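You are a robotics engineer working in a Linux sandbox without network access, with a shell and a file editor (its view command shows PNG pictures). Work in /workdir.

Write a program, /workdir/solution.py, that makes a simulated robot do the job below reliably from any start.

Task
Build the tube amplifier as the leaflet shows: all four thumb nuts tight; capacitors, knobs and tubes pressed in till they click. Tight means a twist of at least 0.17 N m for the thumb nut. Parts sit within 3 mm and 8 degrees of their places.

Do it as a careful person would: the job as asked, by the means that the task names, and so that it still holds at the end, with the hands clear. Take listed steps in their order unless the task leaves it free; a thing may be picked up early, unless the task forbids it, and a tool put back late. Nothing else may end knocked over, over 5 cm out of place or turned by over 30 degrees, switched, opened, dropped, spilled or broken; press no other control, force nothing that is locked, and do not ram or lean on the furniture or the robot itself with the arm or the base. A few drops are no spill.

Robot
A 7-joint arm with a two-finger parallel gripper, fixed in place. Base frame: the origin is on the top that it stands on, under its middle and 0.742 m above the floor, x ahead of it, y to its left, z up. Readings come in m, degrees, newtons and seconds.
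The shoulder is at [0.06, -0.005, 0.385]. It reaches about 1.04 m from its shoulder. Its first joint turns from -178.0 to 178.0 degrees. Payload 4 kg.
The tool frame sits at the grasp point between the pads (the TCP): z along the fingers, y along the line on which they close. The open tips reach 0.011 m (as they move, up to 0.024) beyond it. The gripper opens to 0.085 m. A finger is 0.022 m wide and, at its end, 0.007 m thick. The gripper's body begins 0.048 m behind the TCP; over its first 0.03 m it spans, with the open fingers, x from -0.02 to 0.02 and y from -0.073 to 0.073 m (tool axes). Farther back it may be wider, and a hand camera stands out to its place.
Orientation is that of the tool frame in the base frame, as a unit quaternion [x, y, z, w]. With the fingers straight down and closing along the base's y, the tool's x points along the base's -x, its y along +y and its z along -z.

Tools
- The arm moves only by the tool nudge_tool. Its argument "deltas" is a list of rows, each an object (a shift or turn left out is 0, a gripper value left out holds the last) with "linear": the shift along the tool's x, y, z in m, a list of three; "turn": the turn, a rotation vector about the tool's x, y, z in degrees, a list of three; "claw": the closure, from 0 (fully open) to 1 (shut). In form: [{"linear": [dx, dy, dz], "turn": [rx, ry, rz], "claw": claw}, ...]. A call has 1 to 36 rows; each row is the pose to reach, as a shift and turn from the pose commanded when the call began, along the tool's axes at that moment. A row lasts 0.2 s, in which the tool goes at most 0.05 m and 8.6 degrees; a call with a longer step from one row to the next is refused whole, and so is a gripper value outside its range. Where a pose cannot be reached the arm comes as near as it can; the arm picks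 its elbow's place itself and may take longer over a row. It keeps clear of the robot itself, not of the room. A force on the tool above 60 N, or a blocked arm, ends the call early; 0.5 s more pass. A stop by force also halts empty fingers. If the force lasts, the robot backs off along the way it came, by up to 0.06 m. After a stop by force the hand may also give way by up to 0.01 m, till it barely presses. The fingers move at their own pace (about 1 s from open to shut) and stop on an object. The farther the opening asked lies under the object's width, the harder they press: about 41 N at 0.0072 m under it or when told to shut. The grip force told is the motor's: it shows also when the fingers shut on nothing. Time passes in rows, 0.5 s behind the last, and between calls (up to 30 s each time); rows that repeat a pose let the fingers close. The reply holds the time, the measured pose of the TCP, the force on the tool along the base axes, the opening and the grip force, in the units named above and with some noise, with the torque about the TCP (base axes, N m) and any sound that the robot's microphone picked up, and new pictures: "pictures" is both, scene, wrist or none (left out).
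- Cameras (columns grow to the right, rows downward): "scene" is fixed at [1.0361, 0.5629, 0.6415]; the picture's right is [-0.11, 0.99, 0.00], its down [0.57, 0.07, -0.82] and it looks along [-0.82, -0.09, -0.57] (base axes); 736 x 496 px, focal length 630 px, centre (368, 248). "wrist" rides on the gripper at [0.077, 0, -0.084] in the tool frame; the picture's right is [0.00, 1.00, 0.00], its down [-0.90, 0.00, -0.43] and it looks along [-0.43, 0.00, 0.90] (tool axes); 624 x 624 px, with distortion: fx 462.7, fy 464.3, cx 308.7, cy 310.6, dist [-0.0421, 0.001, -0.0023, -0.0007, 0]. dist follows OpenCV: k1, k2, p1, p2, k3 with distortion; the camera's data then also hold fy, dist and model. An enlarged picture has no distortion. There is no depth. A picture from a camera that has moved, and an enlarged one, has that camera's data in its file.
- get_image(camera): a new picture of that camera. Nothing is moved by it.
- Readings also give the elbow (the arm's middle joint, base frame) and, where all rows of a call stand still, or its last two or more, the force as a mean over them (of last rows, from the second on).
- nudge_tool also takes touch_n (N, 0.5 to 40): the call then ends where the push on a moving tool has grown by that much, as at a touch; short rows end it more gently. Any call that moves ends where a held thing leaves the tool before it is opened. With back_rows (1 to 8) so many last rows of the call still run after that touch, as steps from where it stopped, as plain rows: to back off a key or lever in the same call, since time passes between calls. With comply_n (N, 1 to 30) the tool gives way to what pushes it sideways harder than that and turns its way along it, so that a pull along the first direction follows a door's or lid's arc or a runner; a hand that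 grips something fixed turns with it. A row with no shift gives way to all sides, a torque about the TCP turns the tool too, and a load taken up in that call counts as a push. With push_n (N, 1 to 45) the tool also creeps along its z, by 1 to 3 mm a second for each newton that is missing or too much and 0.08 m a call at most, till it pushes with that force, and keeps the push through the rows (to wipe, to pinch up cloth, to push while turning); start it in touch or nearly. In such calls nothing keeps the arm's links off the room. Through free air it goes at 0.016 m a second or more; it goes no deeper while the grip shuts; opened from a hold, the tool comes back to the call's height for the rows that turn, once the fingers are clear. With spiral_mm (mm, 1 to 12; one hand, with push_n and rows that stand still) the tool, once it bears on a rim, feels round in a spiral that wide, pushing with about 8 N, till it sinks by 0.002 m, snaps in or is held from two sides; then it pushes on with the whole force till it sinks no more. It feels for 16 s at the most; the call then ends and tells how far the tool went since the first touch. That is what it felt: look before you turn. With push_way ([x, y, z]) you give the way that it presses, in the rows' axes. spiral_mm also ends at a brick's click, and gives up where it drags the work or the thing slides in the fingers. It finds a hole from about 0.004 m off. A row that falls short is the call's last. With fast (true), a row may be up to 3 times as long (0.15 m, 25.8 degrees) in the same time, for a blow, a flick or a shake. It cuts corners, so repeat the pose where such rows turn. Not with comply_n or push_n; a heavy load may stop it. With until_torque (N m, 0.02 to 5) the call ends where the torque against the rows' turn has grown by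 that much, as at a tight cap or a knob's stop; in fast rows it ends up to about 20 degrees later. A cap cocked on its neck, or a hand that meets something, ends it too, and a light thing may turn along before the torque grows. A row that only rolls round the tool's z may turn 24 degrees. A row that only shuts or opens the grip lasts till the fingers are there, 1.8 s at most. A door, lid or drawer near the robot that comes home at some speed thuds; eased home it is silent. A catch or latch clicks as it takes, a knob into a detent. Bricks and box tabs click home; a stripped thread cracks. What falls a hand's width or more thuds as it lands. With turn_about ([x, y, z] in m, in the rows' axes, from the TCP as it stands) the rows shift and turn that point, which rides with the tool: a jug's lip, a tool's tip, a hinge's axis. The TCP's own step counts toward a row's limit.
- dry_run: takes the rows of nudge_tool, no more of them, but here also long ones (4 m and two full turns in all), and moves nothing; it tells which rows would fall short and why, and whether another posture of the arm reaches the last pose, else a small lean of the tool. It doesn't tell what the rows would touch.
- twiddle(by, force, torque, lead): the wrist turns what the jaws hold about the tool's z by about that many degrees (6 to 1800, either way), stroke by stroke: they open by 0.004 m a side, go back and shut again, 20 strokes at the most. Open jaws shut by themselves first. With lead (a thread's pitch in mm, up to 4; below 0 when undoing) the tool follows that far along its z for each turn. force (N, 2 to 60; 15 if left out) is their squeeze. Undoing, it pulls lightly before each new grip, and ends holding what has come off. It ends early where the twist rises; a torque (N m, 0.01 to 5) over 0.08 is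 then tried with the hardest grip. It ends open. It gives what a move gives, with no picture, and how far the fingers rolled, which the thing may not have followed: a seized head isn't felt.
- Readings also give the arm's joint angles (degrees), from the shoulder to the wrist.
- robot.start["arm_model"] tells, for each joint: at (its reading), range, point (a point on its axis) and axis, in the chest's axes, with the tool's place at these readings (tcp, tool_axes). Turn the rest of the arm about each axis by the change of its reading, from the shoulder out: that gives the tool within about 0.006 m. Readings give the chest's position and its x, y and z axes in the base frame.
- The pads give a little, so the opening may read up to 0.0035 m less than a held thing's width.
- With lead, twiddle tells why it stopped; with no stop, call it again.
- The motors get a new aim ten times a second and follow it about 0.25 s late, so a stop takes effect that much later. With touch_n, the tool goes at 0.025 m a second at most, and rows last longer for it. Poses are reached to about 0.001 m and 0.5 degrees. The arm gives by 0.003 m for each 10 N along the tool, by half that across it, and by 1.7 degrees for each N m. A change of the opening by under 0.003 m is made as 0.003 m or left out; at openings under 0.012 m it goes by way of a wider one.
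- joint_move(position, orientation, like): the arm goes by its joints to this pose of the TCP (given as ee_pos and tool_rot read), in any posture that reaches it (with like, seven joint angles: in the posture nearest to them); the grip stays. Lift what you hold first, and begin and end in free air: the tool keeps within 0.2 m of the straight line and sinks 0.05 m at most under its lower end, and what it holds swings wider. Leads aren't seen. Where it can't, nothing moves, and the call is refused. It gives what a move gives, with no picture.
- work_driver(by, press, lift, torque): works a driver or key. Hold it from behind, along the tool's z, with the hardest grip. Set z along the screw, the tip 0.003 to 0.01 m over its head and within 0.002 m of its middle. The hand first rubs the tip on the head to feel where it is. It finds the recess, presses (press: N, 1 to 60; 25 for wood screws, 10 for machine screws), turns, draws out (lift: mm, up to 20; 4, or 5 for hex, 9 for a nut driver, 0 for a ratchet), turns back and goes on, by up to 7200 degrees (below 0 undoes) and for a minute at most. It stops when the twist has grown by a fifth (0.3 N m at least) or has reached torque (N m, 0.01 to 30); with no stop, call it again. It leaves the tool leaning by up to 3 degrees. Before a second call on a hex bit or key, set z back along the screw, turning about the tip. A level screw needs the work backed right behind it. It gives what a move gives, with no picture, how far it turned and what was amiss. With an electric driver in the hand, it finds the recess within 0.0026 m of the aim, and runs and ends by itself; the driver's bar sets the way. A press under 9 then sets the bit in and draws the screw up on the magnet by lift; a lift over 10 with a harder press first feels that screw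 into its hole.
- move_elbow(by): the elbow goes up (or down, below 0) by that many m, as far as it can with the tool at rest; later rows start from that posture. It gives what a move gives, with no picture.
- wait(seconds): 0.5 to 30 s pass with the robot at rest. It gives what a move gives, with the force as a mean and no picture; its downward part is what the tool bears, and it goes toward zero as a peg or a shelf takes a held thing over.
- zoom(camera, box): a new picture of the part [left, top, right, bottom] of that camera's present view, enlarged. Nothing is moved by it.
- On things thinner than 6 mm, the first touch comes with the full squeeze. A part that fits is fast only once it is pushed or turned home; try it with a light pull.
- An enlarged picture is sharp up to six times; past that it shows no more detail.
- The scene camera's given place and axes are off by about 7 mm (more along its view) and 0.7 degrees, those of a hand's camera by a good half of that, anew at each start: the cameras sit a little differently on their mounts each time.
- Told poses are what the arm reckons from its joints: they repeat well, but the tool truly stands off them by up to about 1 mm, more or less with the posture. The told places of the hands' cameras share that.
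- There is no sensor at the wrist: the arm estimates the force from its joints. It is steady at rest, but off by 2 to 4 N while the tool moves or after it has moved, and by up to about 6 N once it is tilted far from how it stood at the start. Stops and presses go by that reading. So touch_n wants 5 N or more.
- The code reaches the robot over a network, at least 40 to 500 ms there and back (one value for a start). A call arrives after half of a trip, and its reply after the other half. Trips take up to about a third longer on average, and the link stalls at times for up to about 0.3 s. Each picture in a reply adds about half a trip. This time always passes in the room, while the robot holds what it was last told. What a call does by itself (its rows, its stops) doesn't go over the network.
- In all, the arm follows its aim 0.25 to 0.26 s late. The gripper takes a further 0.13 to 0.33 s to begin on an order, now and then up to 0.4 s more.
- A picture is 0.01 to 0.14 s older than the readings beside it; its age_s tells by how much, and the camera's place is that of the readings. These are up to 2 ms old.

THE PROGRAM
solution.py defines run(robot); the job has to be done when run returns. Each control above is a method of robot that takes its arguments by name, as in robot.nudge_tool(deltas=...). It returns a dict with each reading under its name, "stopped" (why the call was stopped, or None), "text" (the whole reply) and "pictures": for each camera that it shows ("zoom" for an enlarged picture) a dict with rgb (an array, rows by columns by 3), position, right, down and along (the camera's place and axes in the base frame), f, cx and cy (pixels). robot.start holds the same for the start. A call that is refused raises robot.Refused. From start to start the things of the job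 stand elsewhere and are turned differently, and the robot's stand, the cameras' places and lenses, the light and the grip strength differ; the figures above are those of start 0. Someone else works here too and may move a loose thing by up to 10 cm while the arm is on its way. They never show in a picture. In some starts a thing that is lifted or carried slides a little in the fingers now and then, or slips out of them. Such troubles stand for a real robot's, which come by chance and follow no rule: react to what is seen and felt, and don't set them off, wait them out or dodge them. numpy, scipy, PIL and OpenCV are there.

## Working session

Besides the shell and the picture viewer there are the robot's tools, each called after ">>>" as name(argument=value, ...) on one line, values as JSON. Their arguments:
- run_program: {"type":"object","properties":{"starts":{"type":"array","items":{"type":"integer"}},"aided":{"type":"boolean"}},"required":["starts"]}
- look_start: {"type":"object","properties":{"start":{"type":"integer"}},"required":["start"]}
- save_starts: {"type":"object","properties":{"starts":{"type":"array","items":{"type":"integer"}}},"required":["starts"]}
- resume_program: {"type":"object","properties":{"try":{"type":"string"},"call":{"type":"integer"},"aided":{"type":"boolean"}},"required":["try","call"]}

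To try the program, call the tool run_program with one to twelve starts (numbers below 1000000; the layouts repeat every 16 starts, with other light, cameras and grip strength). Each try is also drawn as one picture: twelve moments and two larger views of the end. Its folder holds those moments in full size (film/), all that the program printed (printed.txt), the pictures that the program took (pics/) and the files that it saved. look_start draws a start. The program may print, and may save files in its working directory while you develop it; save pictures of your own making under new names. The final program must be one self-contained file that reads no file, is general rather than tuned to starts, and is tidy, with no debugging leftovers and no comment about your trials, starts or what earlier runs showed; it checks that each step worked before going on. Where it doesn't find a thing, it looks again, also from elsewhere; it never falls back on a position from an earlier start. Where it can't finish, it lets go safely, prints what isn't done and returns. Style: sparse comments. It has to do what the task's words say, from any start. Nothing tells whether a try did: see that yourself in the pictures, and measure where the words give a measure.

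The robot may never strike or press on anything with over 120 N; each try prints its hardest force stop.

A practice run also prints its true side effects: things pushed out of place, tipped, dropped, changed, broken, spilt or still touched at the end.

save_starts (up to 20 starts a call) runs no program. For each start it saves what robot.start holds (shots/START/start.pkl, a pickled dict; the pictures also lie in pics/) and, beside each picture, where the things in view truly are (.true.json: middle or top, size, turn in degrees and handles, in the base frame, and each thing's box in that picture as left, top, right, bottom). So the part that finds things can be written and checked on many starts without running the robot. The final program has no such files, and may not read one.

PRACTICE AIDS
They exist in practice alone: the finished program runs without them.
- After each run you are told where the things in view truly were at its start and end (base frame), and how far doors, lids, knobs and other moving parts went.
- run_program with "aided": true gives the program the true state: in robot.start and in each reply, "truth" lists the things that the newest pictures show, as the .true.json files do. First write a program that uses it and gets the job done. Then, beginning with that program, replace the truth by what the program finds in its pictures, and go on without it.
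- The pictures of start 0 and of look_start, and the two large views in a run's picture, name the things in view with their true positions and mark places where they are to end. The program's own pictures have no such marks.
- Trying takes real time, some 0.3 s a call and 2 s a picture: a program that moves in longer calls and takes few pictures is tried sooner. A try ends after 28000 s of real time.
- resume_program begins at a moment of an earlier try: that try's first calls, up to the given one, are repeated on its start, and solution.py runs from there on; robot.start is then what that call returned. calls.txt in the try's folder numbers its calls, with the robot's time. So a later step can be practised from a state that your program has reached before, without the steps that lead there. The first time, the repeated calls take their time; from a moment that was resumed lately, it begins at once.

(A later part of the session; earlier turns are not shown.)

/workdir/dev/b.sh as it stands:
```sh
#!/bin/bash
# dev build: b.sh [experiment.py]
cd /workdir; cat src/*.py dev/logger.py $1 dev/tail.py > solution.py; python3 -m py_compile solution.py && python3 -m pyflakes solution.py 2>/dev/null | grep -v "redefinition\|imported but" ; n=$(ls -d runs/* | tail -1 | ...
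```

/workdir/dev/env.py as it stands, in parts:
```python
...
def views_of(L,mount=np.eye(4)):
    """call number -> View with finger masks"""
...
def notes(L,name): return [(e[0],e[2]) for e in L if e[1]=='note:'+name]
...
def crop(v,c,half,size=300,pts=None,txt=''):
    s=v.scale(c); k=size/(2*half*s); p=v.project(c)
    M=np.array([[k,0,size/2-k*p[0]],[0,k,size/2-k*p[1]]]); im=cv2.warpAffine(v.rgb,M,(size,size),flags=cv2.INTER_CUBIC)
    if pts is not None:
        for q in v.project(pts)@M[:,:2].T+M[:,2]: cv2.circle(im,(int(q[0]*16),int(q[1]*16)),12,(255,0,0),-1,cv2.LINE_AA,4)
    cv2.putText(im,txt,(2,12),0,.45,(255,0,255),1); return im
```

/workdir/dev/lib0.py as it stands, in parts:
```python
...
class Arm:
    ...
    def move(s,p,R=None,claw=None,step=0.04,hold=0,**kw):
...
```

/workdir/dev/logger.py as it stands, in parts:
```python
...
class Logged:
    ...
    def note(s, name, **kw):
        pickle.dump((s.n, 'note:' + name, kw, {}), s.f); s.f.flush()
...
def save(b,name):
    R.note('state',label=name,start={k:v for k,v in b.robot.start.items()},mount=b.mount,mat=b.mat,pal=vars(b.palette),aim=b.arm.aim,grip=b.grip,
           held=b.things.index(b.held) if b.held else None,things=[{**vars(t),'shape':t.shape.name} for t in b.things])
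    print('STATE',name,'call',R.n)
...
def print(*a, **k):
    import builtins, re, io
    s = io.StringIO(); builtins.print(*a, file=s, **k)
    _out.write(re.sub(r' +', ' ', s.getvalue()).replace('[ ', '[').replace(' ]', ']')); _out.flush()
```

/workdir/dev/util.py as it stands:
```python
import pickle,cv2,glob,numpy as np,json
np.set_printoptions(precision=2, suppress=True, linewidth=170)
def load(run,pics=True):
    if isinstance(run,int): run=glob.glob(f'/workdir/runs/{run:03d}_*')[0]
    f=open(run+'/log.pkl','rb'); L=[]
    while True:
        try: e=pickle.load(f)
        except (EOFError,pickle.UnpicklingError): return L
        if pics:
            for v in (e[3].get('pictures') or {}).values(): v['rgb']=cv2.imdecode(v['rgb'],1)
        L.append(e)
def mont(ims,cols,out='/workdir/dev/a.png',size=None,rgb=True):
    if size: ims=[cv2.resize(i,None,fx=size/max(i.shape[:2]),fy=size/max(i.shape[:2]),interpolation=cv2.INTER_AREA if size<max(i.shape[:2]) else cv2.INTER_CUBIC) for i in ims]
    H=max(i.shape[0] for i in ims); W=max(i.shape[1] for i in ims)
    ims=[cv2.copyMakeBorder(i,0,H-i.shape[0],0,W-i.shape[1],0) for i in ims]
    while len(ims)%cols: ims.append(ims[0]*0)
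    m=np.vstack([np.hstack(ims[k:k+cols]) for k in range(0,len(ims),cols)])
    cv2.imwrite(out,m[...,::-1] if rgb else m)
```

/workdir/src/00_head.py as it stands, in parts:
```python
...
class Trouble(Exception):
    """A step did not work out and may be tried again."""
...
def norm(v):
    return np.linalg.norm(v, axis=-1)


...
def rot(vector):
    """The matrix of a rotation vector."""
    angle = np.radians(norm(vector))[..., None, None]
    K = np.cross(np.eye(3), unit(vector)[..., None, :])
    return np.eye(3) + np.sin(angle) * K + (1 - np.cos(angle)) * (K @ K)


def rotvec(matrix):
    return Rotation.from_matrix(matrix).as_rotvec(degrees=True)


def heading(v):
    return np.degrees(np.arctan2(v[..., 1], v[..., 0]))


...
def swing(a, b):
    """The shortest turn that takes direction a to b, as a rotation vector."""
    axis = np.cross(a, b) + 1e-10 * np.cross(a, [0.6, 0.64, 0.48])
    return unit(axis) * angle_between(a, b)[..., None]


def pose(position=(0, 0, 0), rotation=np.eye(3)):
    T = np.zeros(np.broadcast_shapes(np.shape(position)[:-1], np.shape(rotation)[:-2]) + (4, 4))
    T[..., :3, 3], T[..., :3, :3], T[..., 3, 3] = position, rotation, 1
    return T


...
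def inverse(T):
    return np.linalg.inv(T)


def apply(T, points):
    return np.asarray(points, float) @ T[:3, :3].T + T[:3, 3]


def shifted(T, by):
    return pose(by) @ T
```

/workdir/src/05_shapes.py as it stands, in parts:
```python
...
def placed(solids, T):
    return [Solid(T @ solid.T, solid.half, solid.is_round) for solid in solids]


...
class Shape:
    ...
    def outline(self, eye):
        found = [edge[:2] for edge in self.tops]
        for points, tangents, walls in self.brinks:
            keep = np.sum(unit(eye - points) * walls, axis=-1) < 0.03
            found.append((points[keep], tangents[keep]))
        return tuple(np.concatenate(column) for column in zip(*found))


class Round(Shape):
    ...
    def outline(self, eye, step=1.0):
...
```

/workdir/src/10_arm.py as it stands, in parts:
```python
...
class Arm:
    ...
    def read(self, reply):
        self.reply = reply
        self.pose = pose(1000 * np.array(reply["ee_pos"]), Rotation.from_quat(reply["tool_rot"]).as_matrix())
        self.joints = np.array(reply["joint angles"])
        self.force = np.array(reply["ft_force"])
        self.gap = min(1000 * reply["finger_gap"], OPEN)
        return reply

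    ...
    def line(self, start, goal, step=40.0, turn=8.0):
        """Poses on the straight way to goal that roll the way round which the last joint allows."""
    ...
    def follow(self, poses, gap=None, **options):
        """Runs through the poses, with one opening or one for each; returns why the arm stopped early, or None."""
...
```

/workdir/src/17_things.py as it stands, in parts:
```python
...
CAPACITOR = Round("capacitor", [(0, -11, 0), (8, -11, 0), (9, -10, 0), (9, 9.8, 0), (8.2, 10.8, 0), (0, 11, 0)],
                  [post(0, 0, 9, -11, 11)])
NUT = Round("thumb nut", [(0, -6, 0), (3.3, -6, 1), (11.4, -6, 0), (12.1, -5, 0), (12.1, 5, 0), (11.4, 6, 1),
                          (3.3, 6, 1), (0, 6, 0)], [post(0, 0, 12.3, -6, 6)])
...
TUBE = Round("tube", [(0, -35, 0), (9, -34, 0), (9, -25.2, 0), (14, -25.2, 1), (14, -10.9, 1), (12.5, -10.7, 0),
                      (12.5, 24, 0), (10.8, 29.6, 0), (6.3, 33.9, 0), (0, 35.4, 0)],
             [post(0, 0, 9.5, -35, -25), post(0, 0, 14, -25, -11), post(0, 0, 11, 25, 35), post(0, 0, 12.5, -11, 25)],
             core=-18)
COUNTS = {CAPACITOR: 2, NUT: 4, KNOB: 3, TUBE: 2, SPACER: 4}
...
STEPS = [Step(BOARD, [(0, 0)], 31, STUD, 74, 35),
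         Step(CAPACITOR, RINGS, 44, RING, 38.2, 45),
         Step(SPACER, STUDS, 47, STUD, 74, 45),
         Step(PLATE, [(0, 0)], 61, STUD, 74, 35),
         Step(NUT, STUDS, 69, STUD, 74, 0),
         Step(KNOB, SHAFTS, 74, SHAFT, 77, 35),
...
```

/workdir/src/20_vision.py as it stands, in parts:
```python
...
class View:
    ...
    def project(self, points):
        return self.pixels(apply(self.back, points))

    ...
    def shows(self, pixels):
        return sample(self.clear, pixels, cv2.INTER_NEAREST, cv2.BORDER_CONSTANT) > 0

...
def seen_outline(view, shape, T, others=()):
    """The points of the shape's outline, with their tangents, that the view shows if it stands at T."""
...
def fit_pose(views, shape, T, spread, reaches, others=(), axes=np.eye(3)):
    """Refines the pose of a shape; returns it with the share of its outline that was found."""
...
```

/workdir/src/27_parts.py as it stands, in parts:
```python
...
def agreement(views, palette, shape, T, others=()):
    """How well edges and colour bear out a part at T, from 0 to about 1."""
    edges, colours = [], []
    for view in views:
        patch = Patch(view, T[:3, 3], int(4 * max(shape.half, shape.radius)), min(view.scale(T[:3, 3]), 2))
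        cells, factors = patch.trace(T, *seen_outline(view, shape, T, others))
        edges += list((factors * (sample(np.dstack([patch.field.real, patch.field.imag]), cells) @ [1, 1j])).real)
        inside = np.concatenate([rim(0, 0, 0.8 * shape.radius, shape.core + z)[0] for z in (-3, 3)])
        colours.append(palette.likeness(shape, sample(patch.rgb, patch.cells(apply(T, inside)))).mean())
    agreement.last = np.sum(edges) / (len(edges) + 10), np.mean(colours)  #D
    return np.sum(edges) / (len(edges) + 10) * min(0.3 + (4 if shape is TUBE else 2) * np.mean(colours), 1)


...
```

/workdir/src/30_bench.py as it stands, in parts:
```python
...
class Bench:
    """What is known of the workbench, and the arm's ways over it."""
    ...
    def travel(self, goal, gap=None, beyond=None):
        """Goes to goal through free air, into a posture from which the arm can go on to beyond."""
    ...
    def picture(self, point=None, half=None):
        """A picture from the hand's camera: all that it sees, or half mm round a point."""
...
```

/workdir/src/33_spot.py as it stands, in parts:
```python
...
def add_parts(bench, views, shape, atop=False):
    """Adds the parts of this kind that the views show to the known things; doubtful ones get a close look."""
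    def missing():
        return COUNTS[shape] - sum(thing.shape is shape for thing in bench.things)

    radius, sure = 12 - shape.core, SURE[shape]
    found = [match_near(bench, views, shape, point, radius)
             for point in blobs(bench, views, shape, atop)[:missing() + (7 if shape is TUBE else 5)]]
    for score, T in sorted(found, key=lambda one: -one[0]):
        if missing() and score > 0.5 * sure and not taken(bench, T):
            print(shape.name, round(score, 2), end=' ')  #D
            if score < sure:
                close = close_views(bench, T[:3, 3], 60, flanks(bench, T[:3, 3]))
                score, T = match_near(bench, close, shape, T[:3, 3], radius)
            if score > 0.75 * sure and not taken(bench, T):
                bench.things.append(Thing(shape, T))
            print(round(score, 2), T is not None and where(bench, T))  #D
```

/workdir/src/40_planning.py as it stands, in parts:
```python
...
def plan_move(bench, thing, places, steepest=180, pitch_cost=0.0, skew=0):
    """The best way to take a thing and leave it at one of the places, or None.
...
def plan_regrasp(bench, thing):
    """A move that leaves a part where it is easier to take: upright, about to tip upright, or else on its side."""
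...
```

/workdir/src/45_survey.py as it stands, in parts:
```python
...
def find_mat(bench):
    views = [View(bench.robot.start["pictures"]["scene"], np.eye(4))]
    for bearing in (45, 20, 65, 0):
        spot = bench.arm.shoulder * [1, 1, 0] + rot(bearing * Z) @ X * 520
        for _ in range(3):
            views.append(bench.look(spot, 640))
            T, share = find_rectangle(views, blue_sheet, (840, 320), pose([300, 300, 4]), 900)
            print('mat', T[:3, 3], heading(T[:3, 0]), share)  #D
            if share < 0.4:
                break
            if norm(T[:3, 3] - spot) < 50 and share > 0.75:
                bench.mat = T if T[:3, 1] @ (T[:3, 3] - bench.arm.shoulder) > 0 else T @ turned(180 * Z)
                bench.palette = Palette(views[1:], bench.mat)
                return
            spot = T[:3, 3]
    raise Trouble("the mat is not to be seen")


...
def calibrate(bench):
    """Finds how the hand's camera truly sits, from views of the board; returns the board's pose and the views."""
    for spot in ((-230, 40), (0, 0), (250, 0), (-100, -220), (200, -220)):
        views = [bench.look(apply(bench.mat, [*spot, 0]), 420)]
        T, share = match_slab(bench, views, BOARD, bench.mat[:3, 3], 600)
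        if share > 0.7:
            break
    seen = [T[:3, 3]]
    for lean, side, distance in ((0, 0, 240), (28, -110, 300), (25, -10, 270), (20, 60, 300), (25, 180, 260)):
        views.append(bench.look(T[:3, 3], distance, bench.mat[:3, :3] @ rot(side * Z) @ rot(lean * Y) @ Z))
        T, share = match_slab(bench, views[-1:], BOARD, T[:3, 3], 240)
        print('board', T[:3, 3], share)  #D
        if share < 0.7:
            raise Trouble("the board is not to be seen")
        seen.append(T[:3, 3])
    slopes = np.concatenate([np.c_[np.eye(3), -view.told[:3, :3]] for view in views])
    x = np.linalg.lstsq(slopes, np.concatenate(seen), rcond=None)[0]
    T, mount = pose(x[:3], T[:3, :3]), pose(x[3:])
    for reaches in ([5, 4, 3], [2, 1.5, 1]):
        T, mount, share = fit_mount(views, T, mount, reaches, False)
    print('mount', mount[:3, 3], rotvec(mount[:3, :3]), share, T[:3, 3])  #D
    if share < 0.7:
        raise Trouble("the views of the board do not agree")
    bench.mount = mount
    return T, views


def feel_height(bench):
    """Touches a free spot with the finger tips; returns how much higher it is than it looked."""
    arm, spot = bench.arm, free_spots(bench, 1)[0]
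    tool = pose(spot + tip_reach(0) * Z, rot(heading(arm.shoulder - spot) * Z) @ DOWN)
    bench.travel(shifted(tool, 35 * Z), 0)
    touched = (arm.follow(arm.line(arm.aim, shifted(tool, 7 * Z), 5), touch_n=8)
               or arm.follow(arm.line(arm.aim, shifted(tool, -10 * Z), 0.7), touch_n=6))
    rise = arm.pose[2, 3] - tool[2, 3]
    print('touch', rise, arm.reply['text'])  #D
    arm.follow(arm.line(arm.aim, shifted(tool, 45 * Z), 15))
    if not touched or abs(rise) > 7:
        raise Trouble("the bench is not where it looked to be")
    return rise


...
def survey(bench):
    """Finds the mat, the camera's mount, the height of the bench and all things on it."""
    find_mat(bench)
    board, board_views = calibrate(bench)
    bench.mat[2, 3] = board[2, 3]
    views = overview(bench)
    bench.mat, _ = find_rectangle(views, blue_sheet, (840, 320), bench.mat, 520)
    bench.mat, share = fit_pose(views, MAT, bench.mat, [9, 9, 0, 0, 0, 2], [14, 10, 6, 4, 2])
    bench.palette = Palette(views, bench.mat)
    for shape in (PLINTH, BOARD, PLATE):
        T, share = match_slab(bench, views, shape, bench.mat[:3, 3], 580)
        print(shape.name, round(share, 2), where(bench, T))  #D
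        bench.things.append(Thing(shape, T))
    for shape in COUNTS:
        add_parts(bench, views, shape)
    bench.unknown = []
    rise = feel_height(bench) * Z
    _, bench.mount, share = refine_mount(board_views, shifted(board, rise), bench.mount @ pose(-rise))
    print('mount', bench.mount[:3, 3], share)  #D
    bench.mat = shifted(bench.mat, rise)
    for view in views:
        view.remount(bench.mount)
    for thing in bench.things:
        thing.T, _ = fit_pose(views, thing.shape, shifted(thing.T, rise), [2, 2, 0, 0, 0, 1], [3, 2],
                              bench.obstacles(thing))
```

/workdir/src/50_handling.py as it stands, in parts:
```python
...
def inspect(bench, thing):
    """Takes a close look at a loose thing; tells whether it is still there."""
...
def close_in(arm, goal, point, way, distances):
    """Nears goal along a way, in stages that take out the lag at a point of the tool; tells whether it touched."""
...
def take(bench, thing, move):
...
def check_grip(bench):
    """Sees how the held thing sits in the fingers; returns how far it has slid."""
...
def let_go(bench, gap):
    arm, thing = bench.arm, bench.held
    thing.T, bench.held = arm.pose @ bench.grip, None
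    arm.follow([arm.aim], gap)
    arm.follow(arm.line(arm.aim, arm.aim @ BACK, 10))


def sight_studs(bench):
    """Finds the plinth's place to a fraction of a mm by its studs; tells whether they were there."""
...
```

```bash
cd /workdir; cat runs/015_*/out.txt
```

```text
mat [326.79 434.7 4.] 10.0 0.9510739452030812
mat [345.9 426.08 4.] 12.0 0.9567294365662932
board [81.36 424.71 5.57] 0.9924385633270322
board [74.19 428.21 7.16] 0.9824902723735408
board [80.79 423.34 3.95] 0.9876760563380281
board [81.17 424.74 4.8] 0.9978858350951374
board [77.36 428.87 5.71] 0.9793233082706767
mount [-4.85 -0.49 -0.18] [-0.18 0.1 -0.09] 0.9814756671899529 [76.87 424.53 5.69]
plinth 0.72 [22.3 -3.1 -0.] t0 h0.9
circuit board 0.9 [-260.4 60.1 0.] t0 h-0.0
cover plate 0.8 [270. 5. 0.] t0 h-0.0
capacitor 0.7 0.7 [-5.2 113.3 8.6] t92 h-84.4
capacitor 0.62 0.62 [30.3 119.9 9.2] t0 h-12.3
thumb nut 0.76 0.76 [244.9 -179.7 -3.8] t0 h-12.3
thumb nut 0.76 0.76 [231.3 -100. 5.5] t0 h-12.3
thumb nut 0.71 0.71 [309.5 -166.7 1.9] t33 h-89.5
thumb nut 0.68 0.68 [198.3 -165.2 2.7] t42 h-92.2
knob 0.76 0.76 [-215.7 -170.4 3.5] t28 h-89.1
knob 0.75 0.75 [-103.7 -217.5 -0.8] t0 h-12.3
knob 0.72 0.72 [53.3 -211.1 -0.9] t0 h-12.3
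tube 0.52 0.52 [-326.1 -212.2 24.2] t65 h49.6
tube 0.5 0.5 [88. 130.3 11.5] t92 h-123.8
spacer 0.8 0.8 [-285.1 -75.2 13.1] t0 h-12.3
spacer 0.77 0.77 [-335.1 -75.1 13.3] t0 h-12.3
spacer 0.7 0.7 [-53. -199. 4.6] t0 h-12.3
spacer 0.67 0.67 [-4.2 -174.2 4.7] t0 h-12.3
touch -0.011766926201037364 time: 95.7
ee_pos: [0.5945, 0.1182, 0.0207]
tool_rot: [0.994, 0.108, 0.0, 0.0]
ft_force: [0.4, -1.1, 0.3]
ft_torque: [0.21, 0.22, 0.14]
finger_gap: 0.0
finger_force: 22.6
joint angles: [22.6, 61.9, 18.1, 84.7, -26.6, 37.7, 20.1]
elbow: [0.4062, 0.138, 0.581]
joints allow a turn about the tool's z of: [220.0, -220.0]
chest position: [-0.0001, -0.0001, 0.3846]
chest axes: [[1.0, 0.0, 0.0], [0.0, 1.0, 0.0], [0.0, 0.0, 1.0]]
stopped in row 16: the force on the tool changed by as much as was asked; the commanded pose now lies on the row's line, as far along as the tool got
mount [-5.14 0.1 -1.] 0.9514292942069315
STATE survey call 38
studs 0.96 [-0.44 -0.22 -0.3] ERR[0.2 1.1 -0.6] 0.2
inspect circuit board 0.99 [-260.5 59.5 -0.] t0 h-0.1
 take 0 0.5 1.0 [0.02 -0.47]  lag [-0.12 0.02 -0.18] gap 26.0 34.1 [2.8 0.4 1.4]
 grip 0.99 [0.15 0.01 -0.18] [0.05 -0.01 0.29] ERR[-0.9 0.1 0.2] -0.1
 grip 0.99 [0.02 0.01 0.02] [-0.01 0.06 -0.01] ERR[0. 0.4 -0.3] 0.2
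STATE hover call 60
 lag [0.01 1.06 0.45] False
None time: 155.7
ee_pos: [0.366, 0.4248, 0.1004]
tool_rot: [0.62, 0.784, -0.001, -0.002]
ft_force: [1.3, -1.6, -1.1]
ft_torque: [0.34, 0.21, 0.12]
finger_gap: 0.026
finger_force: 34.1
joint angles: [56.3, 50.4, 3.8, 90.3, -4.9, 39.5, 53.3]
elbow: [0.2449, 0.267, 0.653]
joints allow a turn about the tool's z of: [270.0, -170.0]
chest position: [-0.0001, -0.0001, 0.3846]
chest axes: [[1.0, 0.0, 0.0], [0.0, 1.0, 0.0], [0.0, 0.0, 1.0]] [0.29 -0.47 36.05]
stopped in row 28: the force on the tool changed by as much as was asked; the commanded pose now lies on the row's line, as far along as the tool got time: 163.2
ee_pos: [0.366, 0.4254, 0.0649]
tool_rot: [0.62, 0.784, 0.0, -0.001]
ft_force: [0.3, -0.8, -1.6]
ft_torque: [0.18, -0.08, 0.06]
finger_gap: 0.026
finger_force: 33.6
joint angles: [56.7, 54.2, 4.4, 90.4, -6.4, 35.5, 54.4]
elbow: [0.2521, 0.2831, 0.63]
joints allow a turn about the tool's z of: [270.0, -170.0]
chest position: [-0.0001, -0.0001, 0.3846]
chest axes: [[1.0, 0.0, 0.0], [0.0, 1.0, 0.0], [0.0, 0.0, 1.0]]
stopped in row 28: the force on the tool changed by as much as was asked; the commanded pose now lies on the row's line, as far along as the tool got [0.29 0.13 0.55]
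 grip 0.98 [-0.03 -0.01 -0.07] [0.04 -0.1 0.02] ERR[-0.4 1.3 -0.2] 0.2
[{'name': 'amplifier plinth', 'centre': [0.366, 0.422, 0.043], 'size': [0.24, 0.15, 0.074], 'yaw': -167.0, 'tilt': 0, 'foot_top_z': [0.006, 0.08]}, {'name': 'circuit board', 'centre': [0.367, 0.422, 0.06], 'size': [0.2, 0.115, 0.046], 'yaw': 13.0, 'tilt': 0, 'foot_top_z': [0.037, 0.083]}, {'name': 'cover plate', 'centre': [0.607, 0.482, 0.025], 'size': [0.2, 0.115, 0.037], 'yaw': 12.0, 'tilt': 0, 'foot_top_z': [0.006, 0.043]}]
studs 0.98 [-0.12 -0.02 0.07] ERR[0.1 1.1 -0.5] 0.2
mat [449.24 305.21 4.] 2.0 0.9336364233193277
mat [456.1 312.57 4.] 2.0 0.9830287844304388
board [188.14 361.43 5.88] 0.990990990990991
board [186.17 357.68 4.76] 0.958904109589041
board [193.29 359. 4.54] 0.9841549295774648
board [192.73 361.01 4.76] 0.9959349593495935
board [187.24 359.17 4.33] 0.9735915492957746
mount [0.72 3.44 -1.45] [-0.24 -0.37 -0.13] 0.9111791730474732 [190.17 357.64 7.78]
plinth 0.87 [0.4 -10.2 0.] t0 h0.0
circuit board 0.88 [-260.2 60.1 0.] t0 h-0.0
cover plate 0.47 [270.7 4.4 0.] t0 h0.0
capacitor 0.67 0.67 [30.5 120.3 9.3] t0 h-1.9
capacitor 0.63 0.63 [-135.5 101.3 9.9] t86 h-40.3
thumb nut 0.79 0.79 [205.1 -244.3 -4.] t0 h-1.9
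thumb nut 0.78 0.78 [336.5 -136.3 5.9] t0 h-1.9
thumb nut 0.77 0.77 [224. -177.9 -4.1] t0 h-1.9
thumb nut 0.76 0.76 [156.4 -146.2 5.8] t0 h-1.9
knob 0.81 0.81 [-124.2 -174.1 3.2] t20 h-81.9
knob 0.77 0.77 [-21.6 -135.4 8.9] t0 h-1.9
knob 0.74 0.74 [-75.7 -175.3 -0.6] t0 h-1.9
tube 0.53 0.53 [86.7 124.7 12.7] t95 h3.6
tube 0.44 0.43 [343.6 248.3 3.7] t91 h-53.6
spacer 0.72 0.72 [-284.9 -75. 14.] t0 h-1.9
spacer 0.7 0.7 [-335. -75.1 14.5] t0 h-1.9
spacer 0.65 0.65 [-44.3 -220.8 4.] t0 h-1.9
spacer 0.58 0.58 [-171.6 -167. 4.8] t0 h-1.9
touch 0.10644852660970017 time: 85.3
ee_pos: [0.6038, -0.0389, 0.0229]
tool_rot: [0.999, -0.035, 0.0, 0.0]
ft_force: [1.8, -0.4, 0.2]
ft_torque: [0.1, 0.3, 0.07]
finger_gap: 0.0
finger_force: 28.9
joint angles: [4.8, 61.3, 15.8, 85.2, -23.4, 36.9, 18.0]
elbow: [0.4291, 0.026, 0.5859]
joints allow a turn about the tool's z of: [220.0, -220.0]
chest position: [0.0001, 0.0001, 0.3849]
chest axes: [[1.0, 0.0, 0.0], [0.0, 1.0, 0.0], [0.0, 0.0, 1.0]]
stopped in row 16: the force on the tool changed by as much as was asked; the commanded pose now lies on the row's line, as far along as the tool got
mount [0.57 4.22 -1.29] 0.8797719385225583
STATE survey call 42
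studs 0.98 [-0.04 -0.43 0.06] ERR[0.9 0.1 -0.1] -0.1
inspect circuit board 0.98 [-259.5 60. 0.] t0 h-0.0
 take 0 0.5 1.0 [-0.03 -0.11]  lag [0.02 -0.2 0.12] gap 26.0 35.5 [-2.4 0.2 3.2]
 grip 0.96 [-0.13 0.02 -0.16] [0.01 -0.08 0.05] ERR[0.7 0.1 0.1] -0.3
 grip 0.96 [0. 0. 0.02] [0.04 0.01 0.01] ERR[0.7 0.2 0.4] -0.2
STATE hover call 64
 lag [-0.03 -0.08 0.62] False
None time: 125.4
ee_pos: [0.4529, 0.2989, 0.1027]
tool_rot: [0.696, 0.718, 0.001, -0.001]
ft_force: [1.6, -0.3, -1.6]
ft_torque: [-0.09, 0.23, -0.01]
finger_gap: 0.026
finger_force: 36.5
joint angles: [36.9, 47.6, -0.2, 97.0, 0.1, 35.3, 54.7]
elbow: [0.312, 0.182, 0.6681]
joints allow a turn about the tool's z of: [280.0, -170.0]
chest position: [0.0001, 0.0001, 0.3849]
chest axes: [[1.0, 0.0, 0.0], [0.0, 1.0, 0.0], [0.0, 0.0, 1.0]] [0.09 -0.16 36.08]
stopped in row 28: the force on the tool changed by as much as was asked; the commanded pose now lies on the row's line, as far along as the tool got time: 132.0
ee_pos: [0.4532, 0.2989, 0.0667]
tool_rot: [0.696, 0.718, 0.001, -0.001]
ft_force: [1.7, 0.7, 0.0]
ft_torque: [-0.16, 0.25, -0.02]
finger_gap: 0.026
finger_force: 36.0
joint angles: [36.8, 51.8, -0.4, 96.9, 0.4, 31.2, 54.4]
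elbow: [0.3282, 0.1941, 0.645]
joints allow a turn about the tool's z of: [280.0, -170.0]
chest position: [0.0001, 0.0001, 0.3849]
chest axes: [[1.0, 0.0, 0.0], [0.0, 1.0, 0.0], [0.0, 0.0, 1.0]]
stopped in row 28: the force on the tool changed by as much as was asked; the commanded pose now lies on the row's line, as far along as the tool got [0.39 -0.16 0.08]
 grip 0.96 [-0.01 -0.01 -0.03] [0.15 -0.15 -0.03] ERR[0.4 0.1 -0.2] -0.2
[{'name': 'amplifier plinth', 'centre': [0.452, 0.296, 0.045], 'size': [0.24, 0.15, 0.074], 'yaw': 2.0, 'tilt': 0, 'foot_top_z': [0.008, 0.082]}, {'name': 'circuit board', 'centre': [0.453, 0.296, 0.062], 'size': [0.2, 0.115, 0.046], 'yaw': 2.0, 'tilt': 0, 'foot_top_z': [0.039, 0.085]}, {'name': 'cover plate', 'centre': [0.721, 0.32, 0.027], 'size': [0.2, 0.115, 0.037], 'yaw': 2.0, 'tilt': 0, 'foot_top_z': [0.008, 0.045]}]
studs 0.97 [-0.16 0.09 0.21] ERR[0.7 0.2 0.2] -0.1
```

```bash
cd /workdir; cat > dev/t.py <<'E'
from env import *
L=load('/workdir/runs/015_start14'); st=notes(L,'state')[-1][1]
V=views_of(L,st['mount'])
ims=[V[n].rgb for n,_ in notes(L,'hov')]
p=[t['T'] for t in st['things'] if t['shape']=='tube'][0]
ex=[crop(v,p[:3,3],90,ims[0].shape[0],apply(p,seen_outline(v,TUBE,p)[0])) for n,v in V.items() if 14<n<38 and v.shows(v.project(p[:3,3]))]
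mont([ims[0],ims[3]]+ex[:2],4,size=480)
E
python3 dev/t.py
```

```text
(no output)
```

View /workdir/dev/a.png

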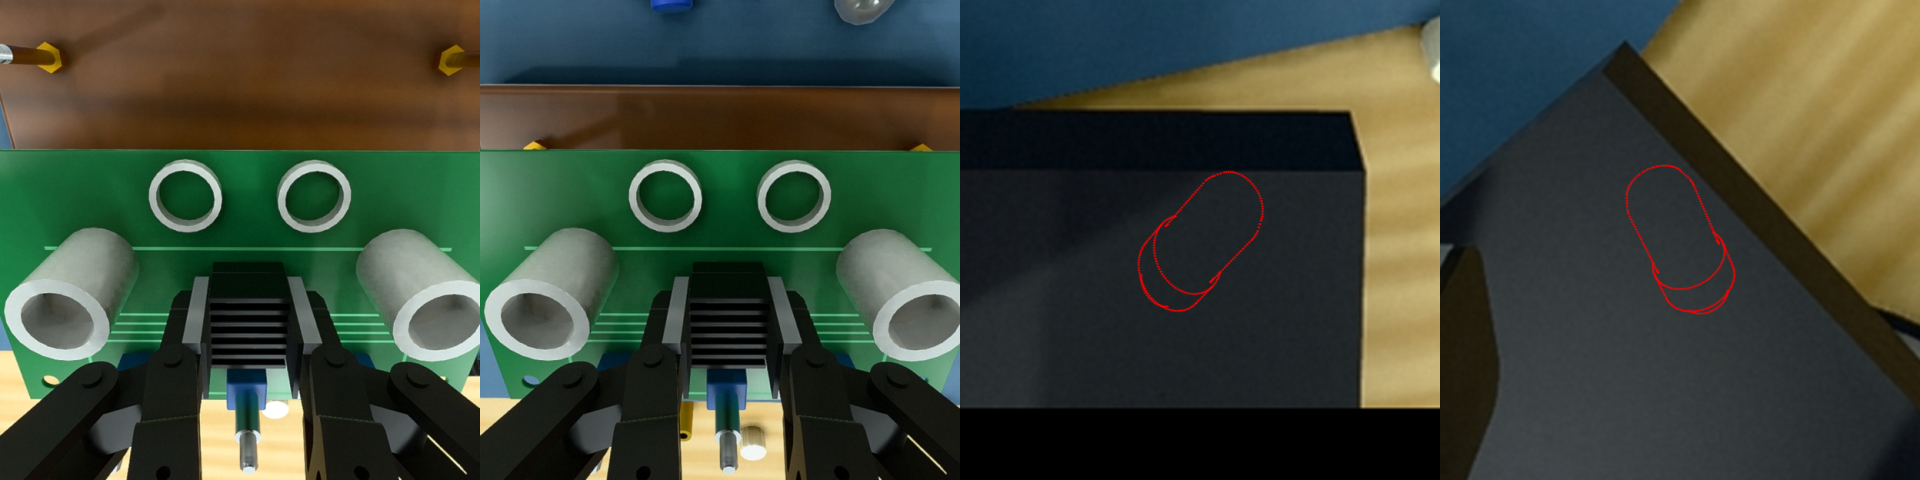

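```bash
cd /workdir; python3 - <<'E'
p='src/27_parts.py'; s=open(p).read()
s=s.replace("""    edges, colours = [], []
    for view in views:
        patch""","""    edges, colours, whole = [], [], 0
    for view in views:
        whole += len(shape.outline(apply(inverse(T), view.eye))[0])
        patch""")
s=s.replace("""    agreement.last = np.sum(edges) / (len(edges) + 10), np.mean(colours)  #D
    return np.sum(edges) / (len(edges) + 10) * min(""","""    return np.sum(edges) / max(len(edges) + 10, 0.75 * whole) * min(""")
open(p,'w').write(s)
p='src/45_survey.py'; s=open(p).read()
s=s.replace("    print('touch', rise, arm.reply['text'])  #D\n","    print('touch', round(rise, 1))  #D\n")
s=s.replace("            print('mat', T[:3, 3], heading(T[:3, 0]), share)  #D\n","").replace("        print('board', T[:3, 3], share)  #D\n","")
s=s.replace("    print('mount', mount[:3, 3], rotvec(mount[:3, :3]), share, T[:3, 3])  #D\n","")
s=s.replace("print(shape.name, round(share, 2), where","print('S', shape.name, round(share, 2), where")
open(p,'w').write(s)
p='src/33_spot.py'; s=open(p).read()
s=s.replace("print(shape.name, round(score, 2), end","print('S', shape.name, round(score, 2), end")
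open(p,'w').write(s)
E
cat > src/55_fitting.py <<'E'
def aimed(bench, tool, place):
    """The tool's pose, near the given one, that has the held thing at the place."""
    if isinstance(bench.held.shape, Round):
        now = (tool @ bench.grip)[:3, :3]
        place = pose(place[:3, 3], rot(swing(now[:, 2], place[:3, 2])) @ now)
    return place @ inverse(bench.grip)


def sink(arm, depth, step, force=9):
    return arm.follow(arm.line(arm.aim, shifted(arm.aim, -depth * Z), step), touch_n=force)


def put_down(bench, move):
    arm, place = bench.arm, move.leave @ move.grip
    bench.travel(shifted(move.leave, 40 * Z), beyond=move.leave)
    check_grip(bench)
    goal = aimed(bench, move.leave, place)
    if close_in(arm, goal, bench.grip[:3, 3], -Z, (20, 4)):
        raise Trouble("something is in the way")
    sink(arm, 6, 0.6, 6)
    print('  put', (arm.pose - goal)[:3, 3])  #D
    let_go(bench, move.width + 10)


def sight_mark(bench, step, spot):
    """Where the stud, ring, shaft or socket at this spot is, as seen past the held part."""
    T = bench.things[0].T @ pose([*spot, step.top])
    view = bench.picture(T[:3, 3], 22)
    R.note('mark', shape=step.mark.name, T=T, mount=bench.mount)  #D
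    others = view.blinds + placed(bench.held.shape.solids, view.tool @ bench.grip)
    for reaches in ([2, 1.5, 1], [0.7, 0.4]):
        T, share = fit_pose([view], step.mark, T, [2, 2, 0, 0, 0, 0], reaches, others)
    print('  mark', round(share, 2), (T - bench.things[0].T @ pose([*spot, step.top]))[:2, 3])  #D
    return T


def line_up(bench, step, spot, move):
    """Brings the held part to just over its mark; returns the tool's pose with the part at home."""
    arm, shape = bench.arm, step.shape
    foot = shape.half if shape in COUNTS else 0
    entry = step.top - step.home + foot
    place = bench.things[0].T @ pose([*spot, step.home])
    goal = aimed(bench, move.leave, place)
    bench.travel(shifted(goal, (entry + 35) * Z), beyond=goal)
    check_grip(bench)
    if shape in COUNTS:
        place = shifted(sight_mark(bench, step, spot), (step.home - step.top) * Z)
    goal = aimed(bench, goal, place)
    if close_in(arm, shifted(goal, entry * Z), apply(bench.grip, -foot * Z), -Z, (14, 8, 4.5, 2)):
        raise Trouble("something is in the way")
    return goal, entry


E
cat >> dev/logger.py <<'E'
def brief(arm,goal):
    t=arm.reply['text'].split('\n'); t=[l[:400] for l in t if not l.startswith(('time','ee_pos','tool_rot','ft_','finger','joint','elbow','chest'))]
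    print('   >',(arm.pose-goal)[:3,3].round(1),'F',arm.force,'T',arm.reply['ft_torque'],round(arm.gap,1),'|'.join(t).replace('; the commanded pose now lies on the row\'s line, as far along as the tool got',''),{k:v for k,v in arm.reply.items() if k not in R.start and k not in ('stopped','text') and 'allow' not in k} or '')
def tr(b,name,p):
    b.picture(p,30); d=[t for t in R.last['truth'] if name in t['name']]; print('   truth',sorted(d,key=lambda t:norm(1000*np.array(t['centre'])-p))[:1],'plinth z',b.things[0].T[2,3].round(1)); R.note('after')
E
cat > dev/e9.py <<'E'
def fetch(b,step,spot):
    place=b.things[0].T@pose([*spot,step.home])
    for k in range(4):
        loose=[t for t in b.things if t.shape is step.shape and not t.fitted]
        th=loose[0]; inspect(b,th)
        m=plan_move(b,th,[place],step.steepest,1/20)
        if m: take(b,th,m); return th,m
        m=plan_regrasp(b,th); take(b,th,m); put_down(b,m)
def run(robot):
    b=Bench(robot); arm=b.arm
    survey(b); save(b,'survey')
    P=b.things[0]; P.fitted=True
    for step in STEPS:
      for spot in step.spots:
        if step.shape not in COUNTS: sight_studs(b)
        print('==',step.shape.name,spot)
        th,m=fetch(b,step,spot); goal,entry=line_up(b,step,spot,m)
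        if step.shape is NUT: arm.read(robot.wait(seconds=.5)); save(b,'nut'); return
        t=sink(arm,7,.6); brief(arm,goal)
        if not t: sink(arm,entry-3,1.5); brief(arm,goal)
        if step.shape is CAPACITOR:
            for f in (15,25,35):
                arm.follow([arm.aim]*8,push_n=f); brief(arm,goal)
                if 'click' in arm.reply['text']: break
            arm.follow([arm.aim]*2); brief(arm,goal)
        check_grip(b); let_go(b,m.width+8); th.fitted=True; th.T=P.T@pose([*spot,step.home]); tr(b,step.shape.name,th.T[:3,3])
E
dev/b.sh dev/e9.py
```

```text
(no output)
```

>>> run_program(starts=[8,14], aided=true)

```text
start 8: the program ran to its end; ended at 285 s after 172 calls; force stops 0; side effects: va spacer1 is still touched; picture: runs/016_start8/film.png
truly, at the start (base frame, m): amplifier plinth middle [0.452, 0.296, 0.045], turned 2.0 degrees; circuit board middle [0.19, 0.357, 0.031], turned 2.0 degrees; cover plate middle [0.721, 0.32, 0.027], turned 2.0 degrees; brass spacer middle [0.12, 0.219, 0.022], turned 2.0 degrees; brass spacer middle [0.169, 0.221, 0.022], turned 2.0 degrees; brass spacer middle [0.286, 0.133, 0.013], turned 38.0 degrees; brass spacer middle [0.415, 0.084, 0.013], turned -24.0 degrees; capacitor middle [0.313, 0.402, 0.017], turned -129.0 degrees; capacitor middle [0.478, 0.427, 0.019], turned 2.0 degrees; thumb nut middle [0.613, 0.166, 0.014], turned 86.0 degrees; thumb nut middle [0.681, 0.136, 0.005], turned -155.0 degrees; thumb nut middle [0.664, 0.069, 0.005], turned -126.0 degrees; thumb nut middle [0.792, 0.182, 0.014], turned -71.0 degrees; amplifier tube middle [0.534, 0.434, 0.022], turned -75.0 degrees; amplifier tube middle [0.786, 0.566, 0.013], turned 39.0 degrees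; control knob middle [0.434, 0.17, 0.017], turned 107.0 degrees
truly, at the end (base frame, m): amplifier plinth middle [0.452, 0.296, 0.045], turned 2.0 degrees; circuit board middle [0.453, 0.297, 0.062], turned 2.0 degrees; cover plate middle [0.722, 0.321, 0.027], turned 2.0 degrees; brass spacer middle [0.12, 0.22, 0.022], turned 2.0 degrees; brass spacer middle [0.362, 0.338, 0.096], turned -14.0 degrees; brass spacer middle [0.286, 0.133, 0.013], turned 38.0 degrees; brass spacer middle [0.415, 0.084, 0.013], turned -24.0 degrees; capacitor middle [0.431, 0.339, 0.053], turned -135.0 degrees; capacitor middle [0.473, 0.341, 0.054], turned 71.0 degrees; thumb nut middle [0.613, 0.166, 0.014], turned 86.0 degrees; thumb nut middle [0.681, 0.136, 0.005], turned -155.0 degrees; thumb nut middle [0.664, 0.069, 0.005], turned -126.0 degrees; thumb nut middle [0.792, 0.182, 0.014], turned -71.0 degrees; amplifier tube middle [0.534, 0.434, 0.022], turned -75.0 degrees; amplifier tube middle [0.786, 0.566, 0.013], turned 39.0 degrees; control knob middle [0.435, 0.171, 0.017], turned 107.0 degrees

start 14: the program ran to its end; ended at 214 s after 93 calls; force stops 0; side effects: none; picture: runs/016_start14/film.png
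truly, at the start (base frame, m): amplifier plinth middle [0.366, 0.422, 0.043], turned -167.0 degrees; circuit board middle [0.077, 0.424, 0.029], turned 12.0 degrees; cover plate middle [0.607, 0.482, 0.025], turned 12.0 degrees; brass spacer middle [0.033, 0.276, 0.02], turned 12.0 degrees; brass spacer middle [0.082, 0.286, 0.02], turned 12.0 degrees; brass spacer middle [0.376, 0.249, 0.011], turned 31.0 degrees; brass spacer middle [0.334, 0.215, 0.011], turned -10.0 degrees; capacitor middle [0.315, 0.53, 0.015], turned 109.0 degrees; capacitor middle [0.348, 0.544, 0.017], turned 12.0 degrees; thumb nut middle [0.572, 0.301, 0.009], turned -100.0 degrees; thumb nut middle [0.591, 0.372, 0.012], turned 12.0 degrees; thumb nut middle [0.682, 0.323, 0.009], turned -122.0 degrees; thumb nut middle [0.621, 0.297, 0.003], turned 94.0 degrees; amplifier tube middle [0.403, 0.566, 0.019], turned -112.0 degrees; amplifier tube middle [0.558, 0.625, 0.019], turned -171.0 degrees; control knob middle [0.441, 0.226, 0.006], turned 140.0 degrees
truly, at the end (base frame, m): amplifier plinth middle [0.366, 0.422, 0.043], turned -167.0 degrees; circuit board middle [0.366, 0.423, 0.06], turned 13.0 degrees; cover plate middle [0.607, 0.482, 0.025], turned 12.0 degrees; brass spacer middle [0.033, 0.276, 0.02], turned 12.0 degrees; brass spacer middle [0.082, 0.286, 0.02], turned 12.0 degrees; brass spacer middle [0.376, 0.249, 0.011], turned 31.0 degrees; brass spacer middle [0.334, 0.215, 0.011], turned -10.0 degrees; capacitor middle [0.007, 0.461, 0.015], turned 137.0 degrees; capacitor middle [0.348, 0.544, 0.017], turned 12.0 degrees; thumb nut middle [0.572, 0.301, 0.009], turned -100.0 degrees; thumb nut middle [0.591, 0.372, 0.012], turned 12.0 degrees; thumb nut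 middle [0.682, 0.323, 0.009], turned -122.0 degrees; thumb nut middle [0.621, 0.297, 0.003], turned 94.0 degrees; amplifier tube middle [0.405, 0.566, 0.019], turned -34.0 degrees; amplifier tube middle [0.558, 0.623, 0.019], turned -94.0 degrees; control knob middle [0.441, 0.226, 0.006], turned 140.0 degrees
```

```bash
cd /workdir; grep -hv "^S [^t]\|^S thumb" runs/016_*/out.txt
```

```text
S tube 0.51 0.51 [88. 130.3 11.5] t92 h-124.0
S tube 0.46 0.46 [252. 154.8 12.4] t91 h175.6
touch -0.2
mount [-5.18 0.14 -1.03] 0.9531882591093117
STATE survey call 38
studs 0.98 [-0.44 -0.22 -0.33] ERR[0.3 1.1 -0.7] 0.2
== circuit board (0, 0)
inspect circuit board 0.99 [-260.6 59.6 -0.] t0 h-0.1
 take 0 0.5 1.0 [0.01 -0.54]  lag [0.19 -0.32 -0.18] gap 26.0 33.9 [0.2 -1.2 -0.6]
 grip 0.98 [0.38 -0. -0.6] [0.19 0.09 0.29] ERR[0. 0.4 -0.2] 0.0
 grip 0.99 [-0. 0.02 -0.01] [-0.01 -0.01 -0.01] ERR[0. 0.7 0.4] 0.1
 lag [-0.13 0.26 -0.05]  > [0.4 -0.1 38.5] F [-0.2 -0.6 -1.6] T [0.18, -0.08, 0.19] 26.0 
 > [0.1 0.5 28.5] F [-0.3 -1.6 -2.] T [0.22, -0.1, 0.04] 26.0 stopped in row 11: the force on the tool changed by as much as was asked {'stopped in row 11': "the force on the tool changed by as much as was asked; the commanded pose now lies on the row's line, as far along as the tool got"}
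 grip 0.98 [-0.02 -0.12 -0.14] [0.74 0.01 -0.03] ERR[-0.7 0.5 1.9] 0.2
 truth [{'name': 'circuit board', 'centre': [0.366, 0.423, 0.06], 'size': [0.2, 0.115, 0.046], 'yaw': 13.0, 'tilt': 0, 'foot_top_z': [0.037, 0.083]}] plinth z 5.3
== capacitor (21, 43)
inspect capacitor 0.68 [-5.9 112.9 9.3] t89 h-83.8 up -1.03 ERR[0.2 1.6 -0.1]
 take -90 3.1 0.89 [-0.67 -0.05]  lag [0.17 0.37 -0.01] gap 18.0 34.0 [0.8 -0.2 0.6]
 grip 0.81 [-1.64 0.04 1.37] [-0. 5.27 -0.01] ERR[-0.1 -0.3 -1.4]
 grip 0.81 [-0.28 0.08 -0.01] [-0. -0.61 -0.03] ERR[-0.5 1. -1.2]
 lag [-0.93 0.71 1.07]  put [0.31 -0.6 -0.57]
inspect capacitor 0.74 [-321.5 110.9 8.7] t89 h34.1 up -1.03 ERR[-0.9 0.5 -0.8]
Traceback (most recent call last):
 File "solution.py", line 1520, in run
 try: _run(R)
 ~~~~^^^
 File "solution.py", line 1504, in run
 th,m=fetch(b,step,spot); goal,entry=line_up(b,step,spot,m)
 ~~~~~^^^^^^^^^^^^^
 File "solution.py", line 1495, in fetch
 m=plan_regrasp(b,th); take(b,th,m); put_down(b,m)
 ~~~~^^^^^^^^
 File "solution.py", line 1313, in take
 bench.travel(move.take @ BACK, move.gap, move.take)
 ~~~~~~~~~~~~^^^^^^^^^^^^^^^^^^^^^^^^^^^^^^^^^^^^^^^
 File "solution.py", line 836, in travel
 raise Trouble("there is no free way")
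<run_path>.Trouble: there is no free way

S tube 0.55 0.55 [86.9 125. 12.4] t94 h3.4
S tube 0.44 0.42 [343.7 248.1 4.1] t92 h-53.5
touch -0.1
mount [0.57 4.21 -1.28] 0.8701684836471755
STATE survey call 42
studs 0.96 [-0.07 -0.14 0.08] ERR[0.9 -0. -0.1] -0.1
== circuit board (0, 0)
inspect circuit board 0.98 [-259.3 60.3 0.] t0 h-0.1
 take 0 0.5 1.0 [-0.09 -0.21]  lag [-0.38 0.61 -0.18] gap 26.0 35.8 [-1.2 1.9 2.3]
 grip 0.97 [0.08 -0. -0.24] [0.23 -0.17 0.22] ERR[0.5 0.6 -0.4] -0.5
 grip 0.96 [-0. 0. 0.01] [0.03 0.01 0.01] ERR[0.6 -0.1 0.2] -0.5
 lag [0.24 0.17 -0.46]  > [0.6 -0. 38.3] F [1.2 0.6 -1.] T [-0.22, 0.23, -0.03] 26.0 
 > [0.3 0.2 -0.] F [-0.6 -1.5 0.5] T [0.23, -0.21, -0.03] 26.0 
 grip 0.98 [-0. -0. -0.01] [0.01 0. -0.03] ERR[0.9 0. -0.1] -0.4
 truth [{'name': 'circuit board', 'centre': [0.453, 0.296, 0.062], 'size': [0.2, 0.115, 0.046], 'yaw': 2.0, 'tilt': 0, 'foot_top_z': [0.039, 0.085]}] plinth z 7.9
== capacitor (21, 43)
inspect capacitor 0.65 [30.6 120.2 11.1] t0 h-1.9 up 1.82 ERR[0.2 0.2 -0.1]
 take 0 1.7 0.76 [0.68 -0.01]  lag [0.66 -0.04 -0.44] gap 17.9 36.1 [0. -0.7 -1.8]
 grip 0.82 [-0.04 0.06 0.33] [-0.03 -5.9 -0.] ERR[0.8 -0.2 -0.6]
 grip 0.79 [0.03 -0.01 -0.05] [-0.08 0.14 -0.01] ERR[0.3 0.4 -0.6]
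 mark 0.97 [0.68 -0.09]
 lag [0.16 -0.29 -0.98]  > [-0.1 0.2 2.4] F [-1. -0.7 4.1] T [-0.05, -0.06, -0.01] 17.9 
 > [-0. 0.3 2.3] F [-2.1 -1.5 8.] T [-0.09, 0.0, -0.01] 17.9 
 > [0.3 0.4 1.4] F [-2.7 -3.3 15.1] T [-0.16, 0.11, 0.04] 17.9 mean force: [-2.7, -2.92, 13.74] {'mean force': [-2.7, -2.92, 13.74]}
 > [-0. 2. -1.9] F [-6.2 -3.9 24.2] T [-0.21, 0.21, 0.04] 17.9 mean force: [-5.53, -3.74, 22.3] {'mean force': [-5.53, -3.74, 22.3]}
 > [-0.5 1.9 -2.8] F [-8.6 -7.4 35.4] T [-0.5, 0.33, 0.08] 17.9 mean force: [-8.12, -6.8, 33.63]|heard: snap {'mean force': [-8.12, -6.8, 33.63], 'heard': 'snap'}
 > [-0.5 1.9 -2.8] F [-8.6 -7.3 35.4] T [-0.49, 0.31, 0.08] 17.9 mean force: [-8.6, -7.32, 35.47] {'mean force': [-8.6, -7.32, 35.47]}
 grip 0.4 [0.27 0.03 -0.27] [0.05 4.75 0.] ERR[0.1 0.6 -3.7]
 truth [{'name': 'capacitor', 'centre': [0.473, 0.34, 0.054], 'size': [0.018, 0.018, 0.022], 'yaw': 71.0, 'tilt': 0, 'foot_top_z': [0.043, 0.065]}] plinth z 7.9
== capacitor (-21, 43)
inspect capacitor 0.66 [-135. 101.4 9.1] t89 h139.9 up 1.08 ERR[0.4 -0.2 -0.1]
 take -60 5.9 0.77 [-0.32 0.12]  lag [-0.15 -0.23 0.56] gap 17.7 35.7 [1.1 -0.4 -0.8]
 grip 0.78 [-1.06 -0.01 -0.05] [0.03 5.1 0.05] ERR[0.7 0.4 0.7]
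 JOINTS [-4. 81. -0. 129. -0. -90. -0.]  grip 0.78 [0.08 0.03 -0.06] [0.05 0.44 0.07] ERR[-0.3 -0.8 -0.2]
 lag [-0.62 -0.14 -0.46]  put [0.22 -0.07 0.67]
inspect capacitor 0.64 [139.6 -349.7 2.1] t0 h-1.9 up 1.83 ERR[0.1 -0.8 -0.1]
 take 0 1.6 1.0 [-0.27 -0.07]  lag [-0.56 -0.04 -0.37] gap 17.7 35.7 [-0.8 -0.4 0.4]
 grip 1.0 [0.52 0.07 0.03] [-0.19 0.2 0.] ERR[0.4 -0.9 -0.4]
 grip 0.97 [0.07 -0.01 -0.04] [-0.01 0.38 0.] ERR[1. -0.1 -0.1]
 mark 1.0 [0.56 0.26]
 lag [0.61 0.02 0.03]  > [0. 0.4 2.3] F [-1. -0.8 5.] T [0.05, -0.12, 0.0] 17.7 
 > [0.1 0.4 2.3] F [-1.6 -1. 8.7] T [0.04, -0.1, 0.01] 17.7 
 > [0.3 0.5 2.1] F [-3.1 -2.2 14.6] T [-0.02, -0.05, 0.01] 17.7 mean force: [-2.98, -2.16, 14.36] {'mean force': [-2.98, -2.16, 14.36]}
 > [1. 1.3 -2.5] F [-3.1 -4. 22.8] T [-0.13, 0.16, 0.07] 17.7 mean force: [-3.59, -4.19, 21.82]|heard: snap {'mean force': [-3.59, -4.19, 21.82], 'heard': 'snap'}
 > [1.1 1.4 -2.6] F [-5.2 -7.5 34.9] T [-0.21, 0.22, 0.09] 17.7 mean force: [-5.01, -7.36, 33.67] {'mean force': [-5.01, -7.36, 33.67]}
 > [1.1 1.4 -2.6] F [-5.2 -7.6 34.8] T [-0.2, 0.2, 0.08] 17.7 mean force: [-5.16, -7.58, 34.82] {'mean force': [-5.16, -7.58, 34.82]}
 grip 0.37 [0.4 0.09 0.01] [0. 1.2 -0.] ERR[1.2 1.4 -3.9]
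 truth [{'name': 'capacitor', 'centre': [0.431, 0.339, 0.053], 'size': [0.018, 0.018, 0.022], 'yaw': -135.0, 'tilt': 0, 'foot_top_z': [0.042, 0.064]}] plinth z 7.9
== spacer (-88, 46)
inspect spacer 0.71 [-284.7 -74.8 14.] t0 h-1.9 up 1.0 ERR[-0.3 0.6 -0.2]
 take 10 1.7 1.0 [0.34 -0.13]  lag [0.04 0.03 0.26] gap 12.0 35.7 [1.1 0.1 -2.4]
 grip 1.0 [0.12 0.06 -0.1] [-0.27 -0.03 0.05] ERR[0.9 -0.3 -0.3]
 grip 1.0 [-0.16 0.01 0.26] [-0.05 0.19 0.01] ERR[0.3 -0.5 -0.7]
 mark 0.98 [0.21 0.57]
Traceback (most recent call last):
 File "solution.py", line 1520, in run
 try: _run(R)
 ~~~~^^^
 File "solution.py", line 1504, in run
 th,m=fetch(b,step,spot); goal,entry=line_up(b,step,spot,m)
 ~~~~~~~^^^^^^^^^^^^^^^
 File "solution.py", line 1419, in line_up
 raise Trouble("something is in the way")
<run_path>.Trouble: something is in the way
```

```bash
cd /workdir; cat > dev/t.py <<'E'
from env import *
L=load('/workdir/runs/016_start8'); st=notes(L,'state')[-1][1]
V=views_of(L,st['mount']); ims=[]
for n,k in notes(L,'grip'):
    if k['shape']=='capacitor':
        v=V[n]; T=v.tool@k['grip']; ims.append(crop(v,T[:3,3],22,400,apply(T,seen_outline(v,CAPACITOR,T,v.blinds)[0]),str(n)))
mont(ims[1:4]+ims[5:],3)
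for e in L[-8:]:
    if e[1]=='nudge_tool': print(e[0],len(e[2]['deltas']),e[2]['deltas'][-1]['linear'],e[3]['ee_pos'],e[3]['ft_force'],e[3]['stopped'])
E
python3 dev/t.py
```

```text
169 9 [0.1638109085875816, 0.13423585493723533, -0.10492533535462348] [0.3636, 0.339, 0.13] [-1.3, -0.3, 0.4] None
172 5 [0.00448799621923888, -5.4863290383138975e-05, 0.02030979470561985] [0.3635, 0.3391, 0.1145] [-0.3, -0.3, -0.7] stopped in row 5: the force on the tool changed by as much as was asked; the commanded pose now lies on the row's line, as far along as the tool got
```

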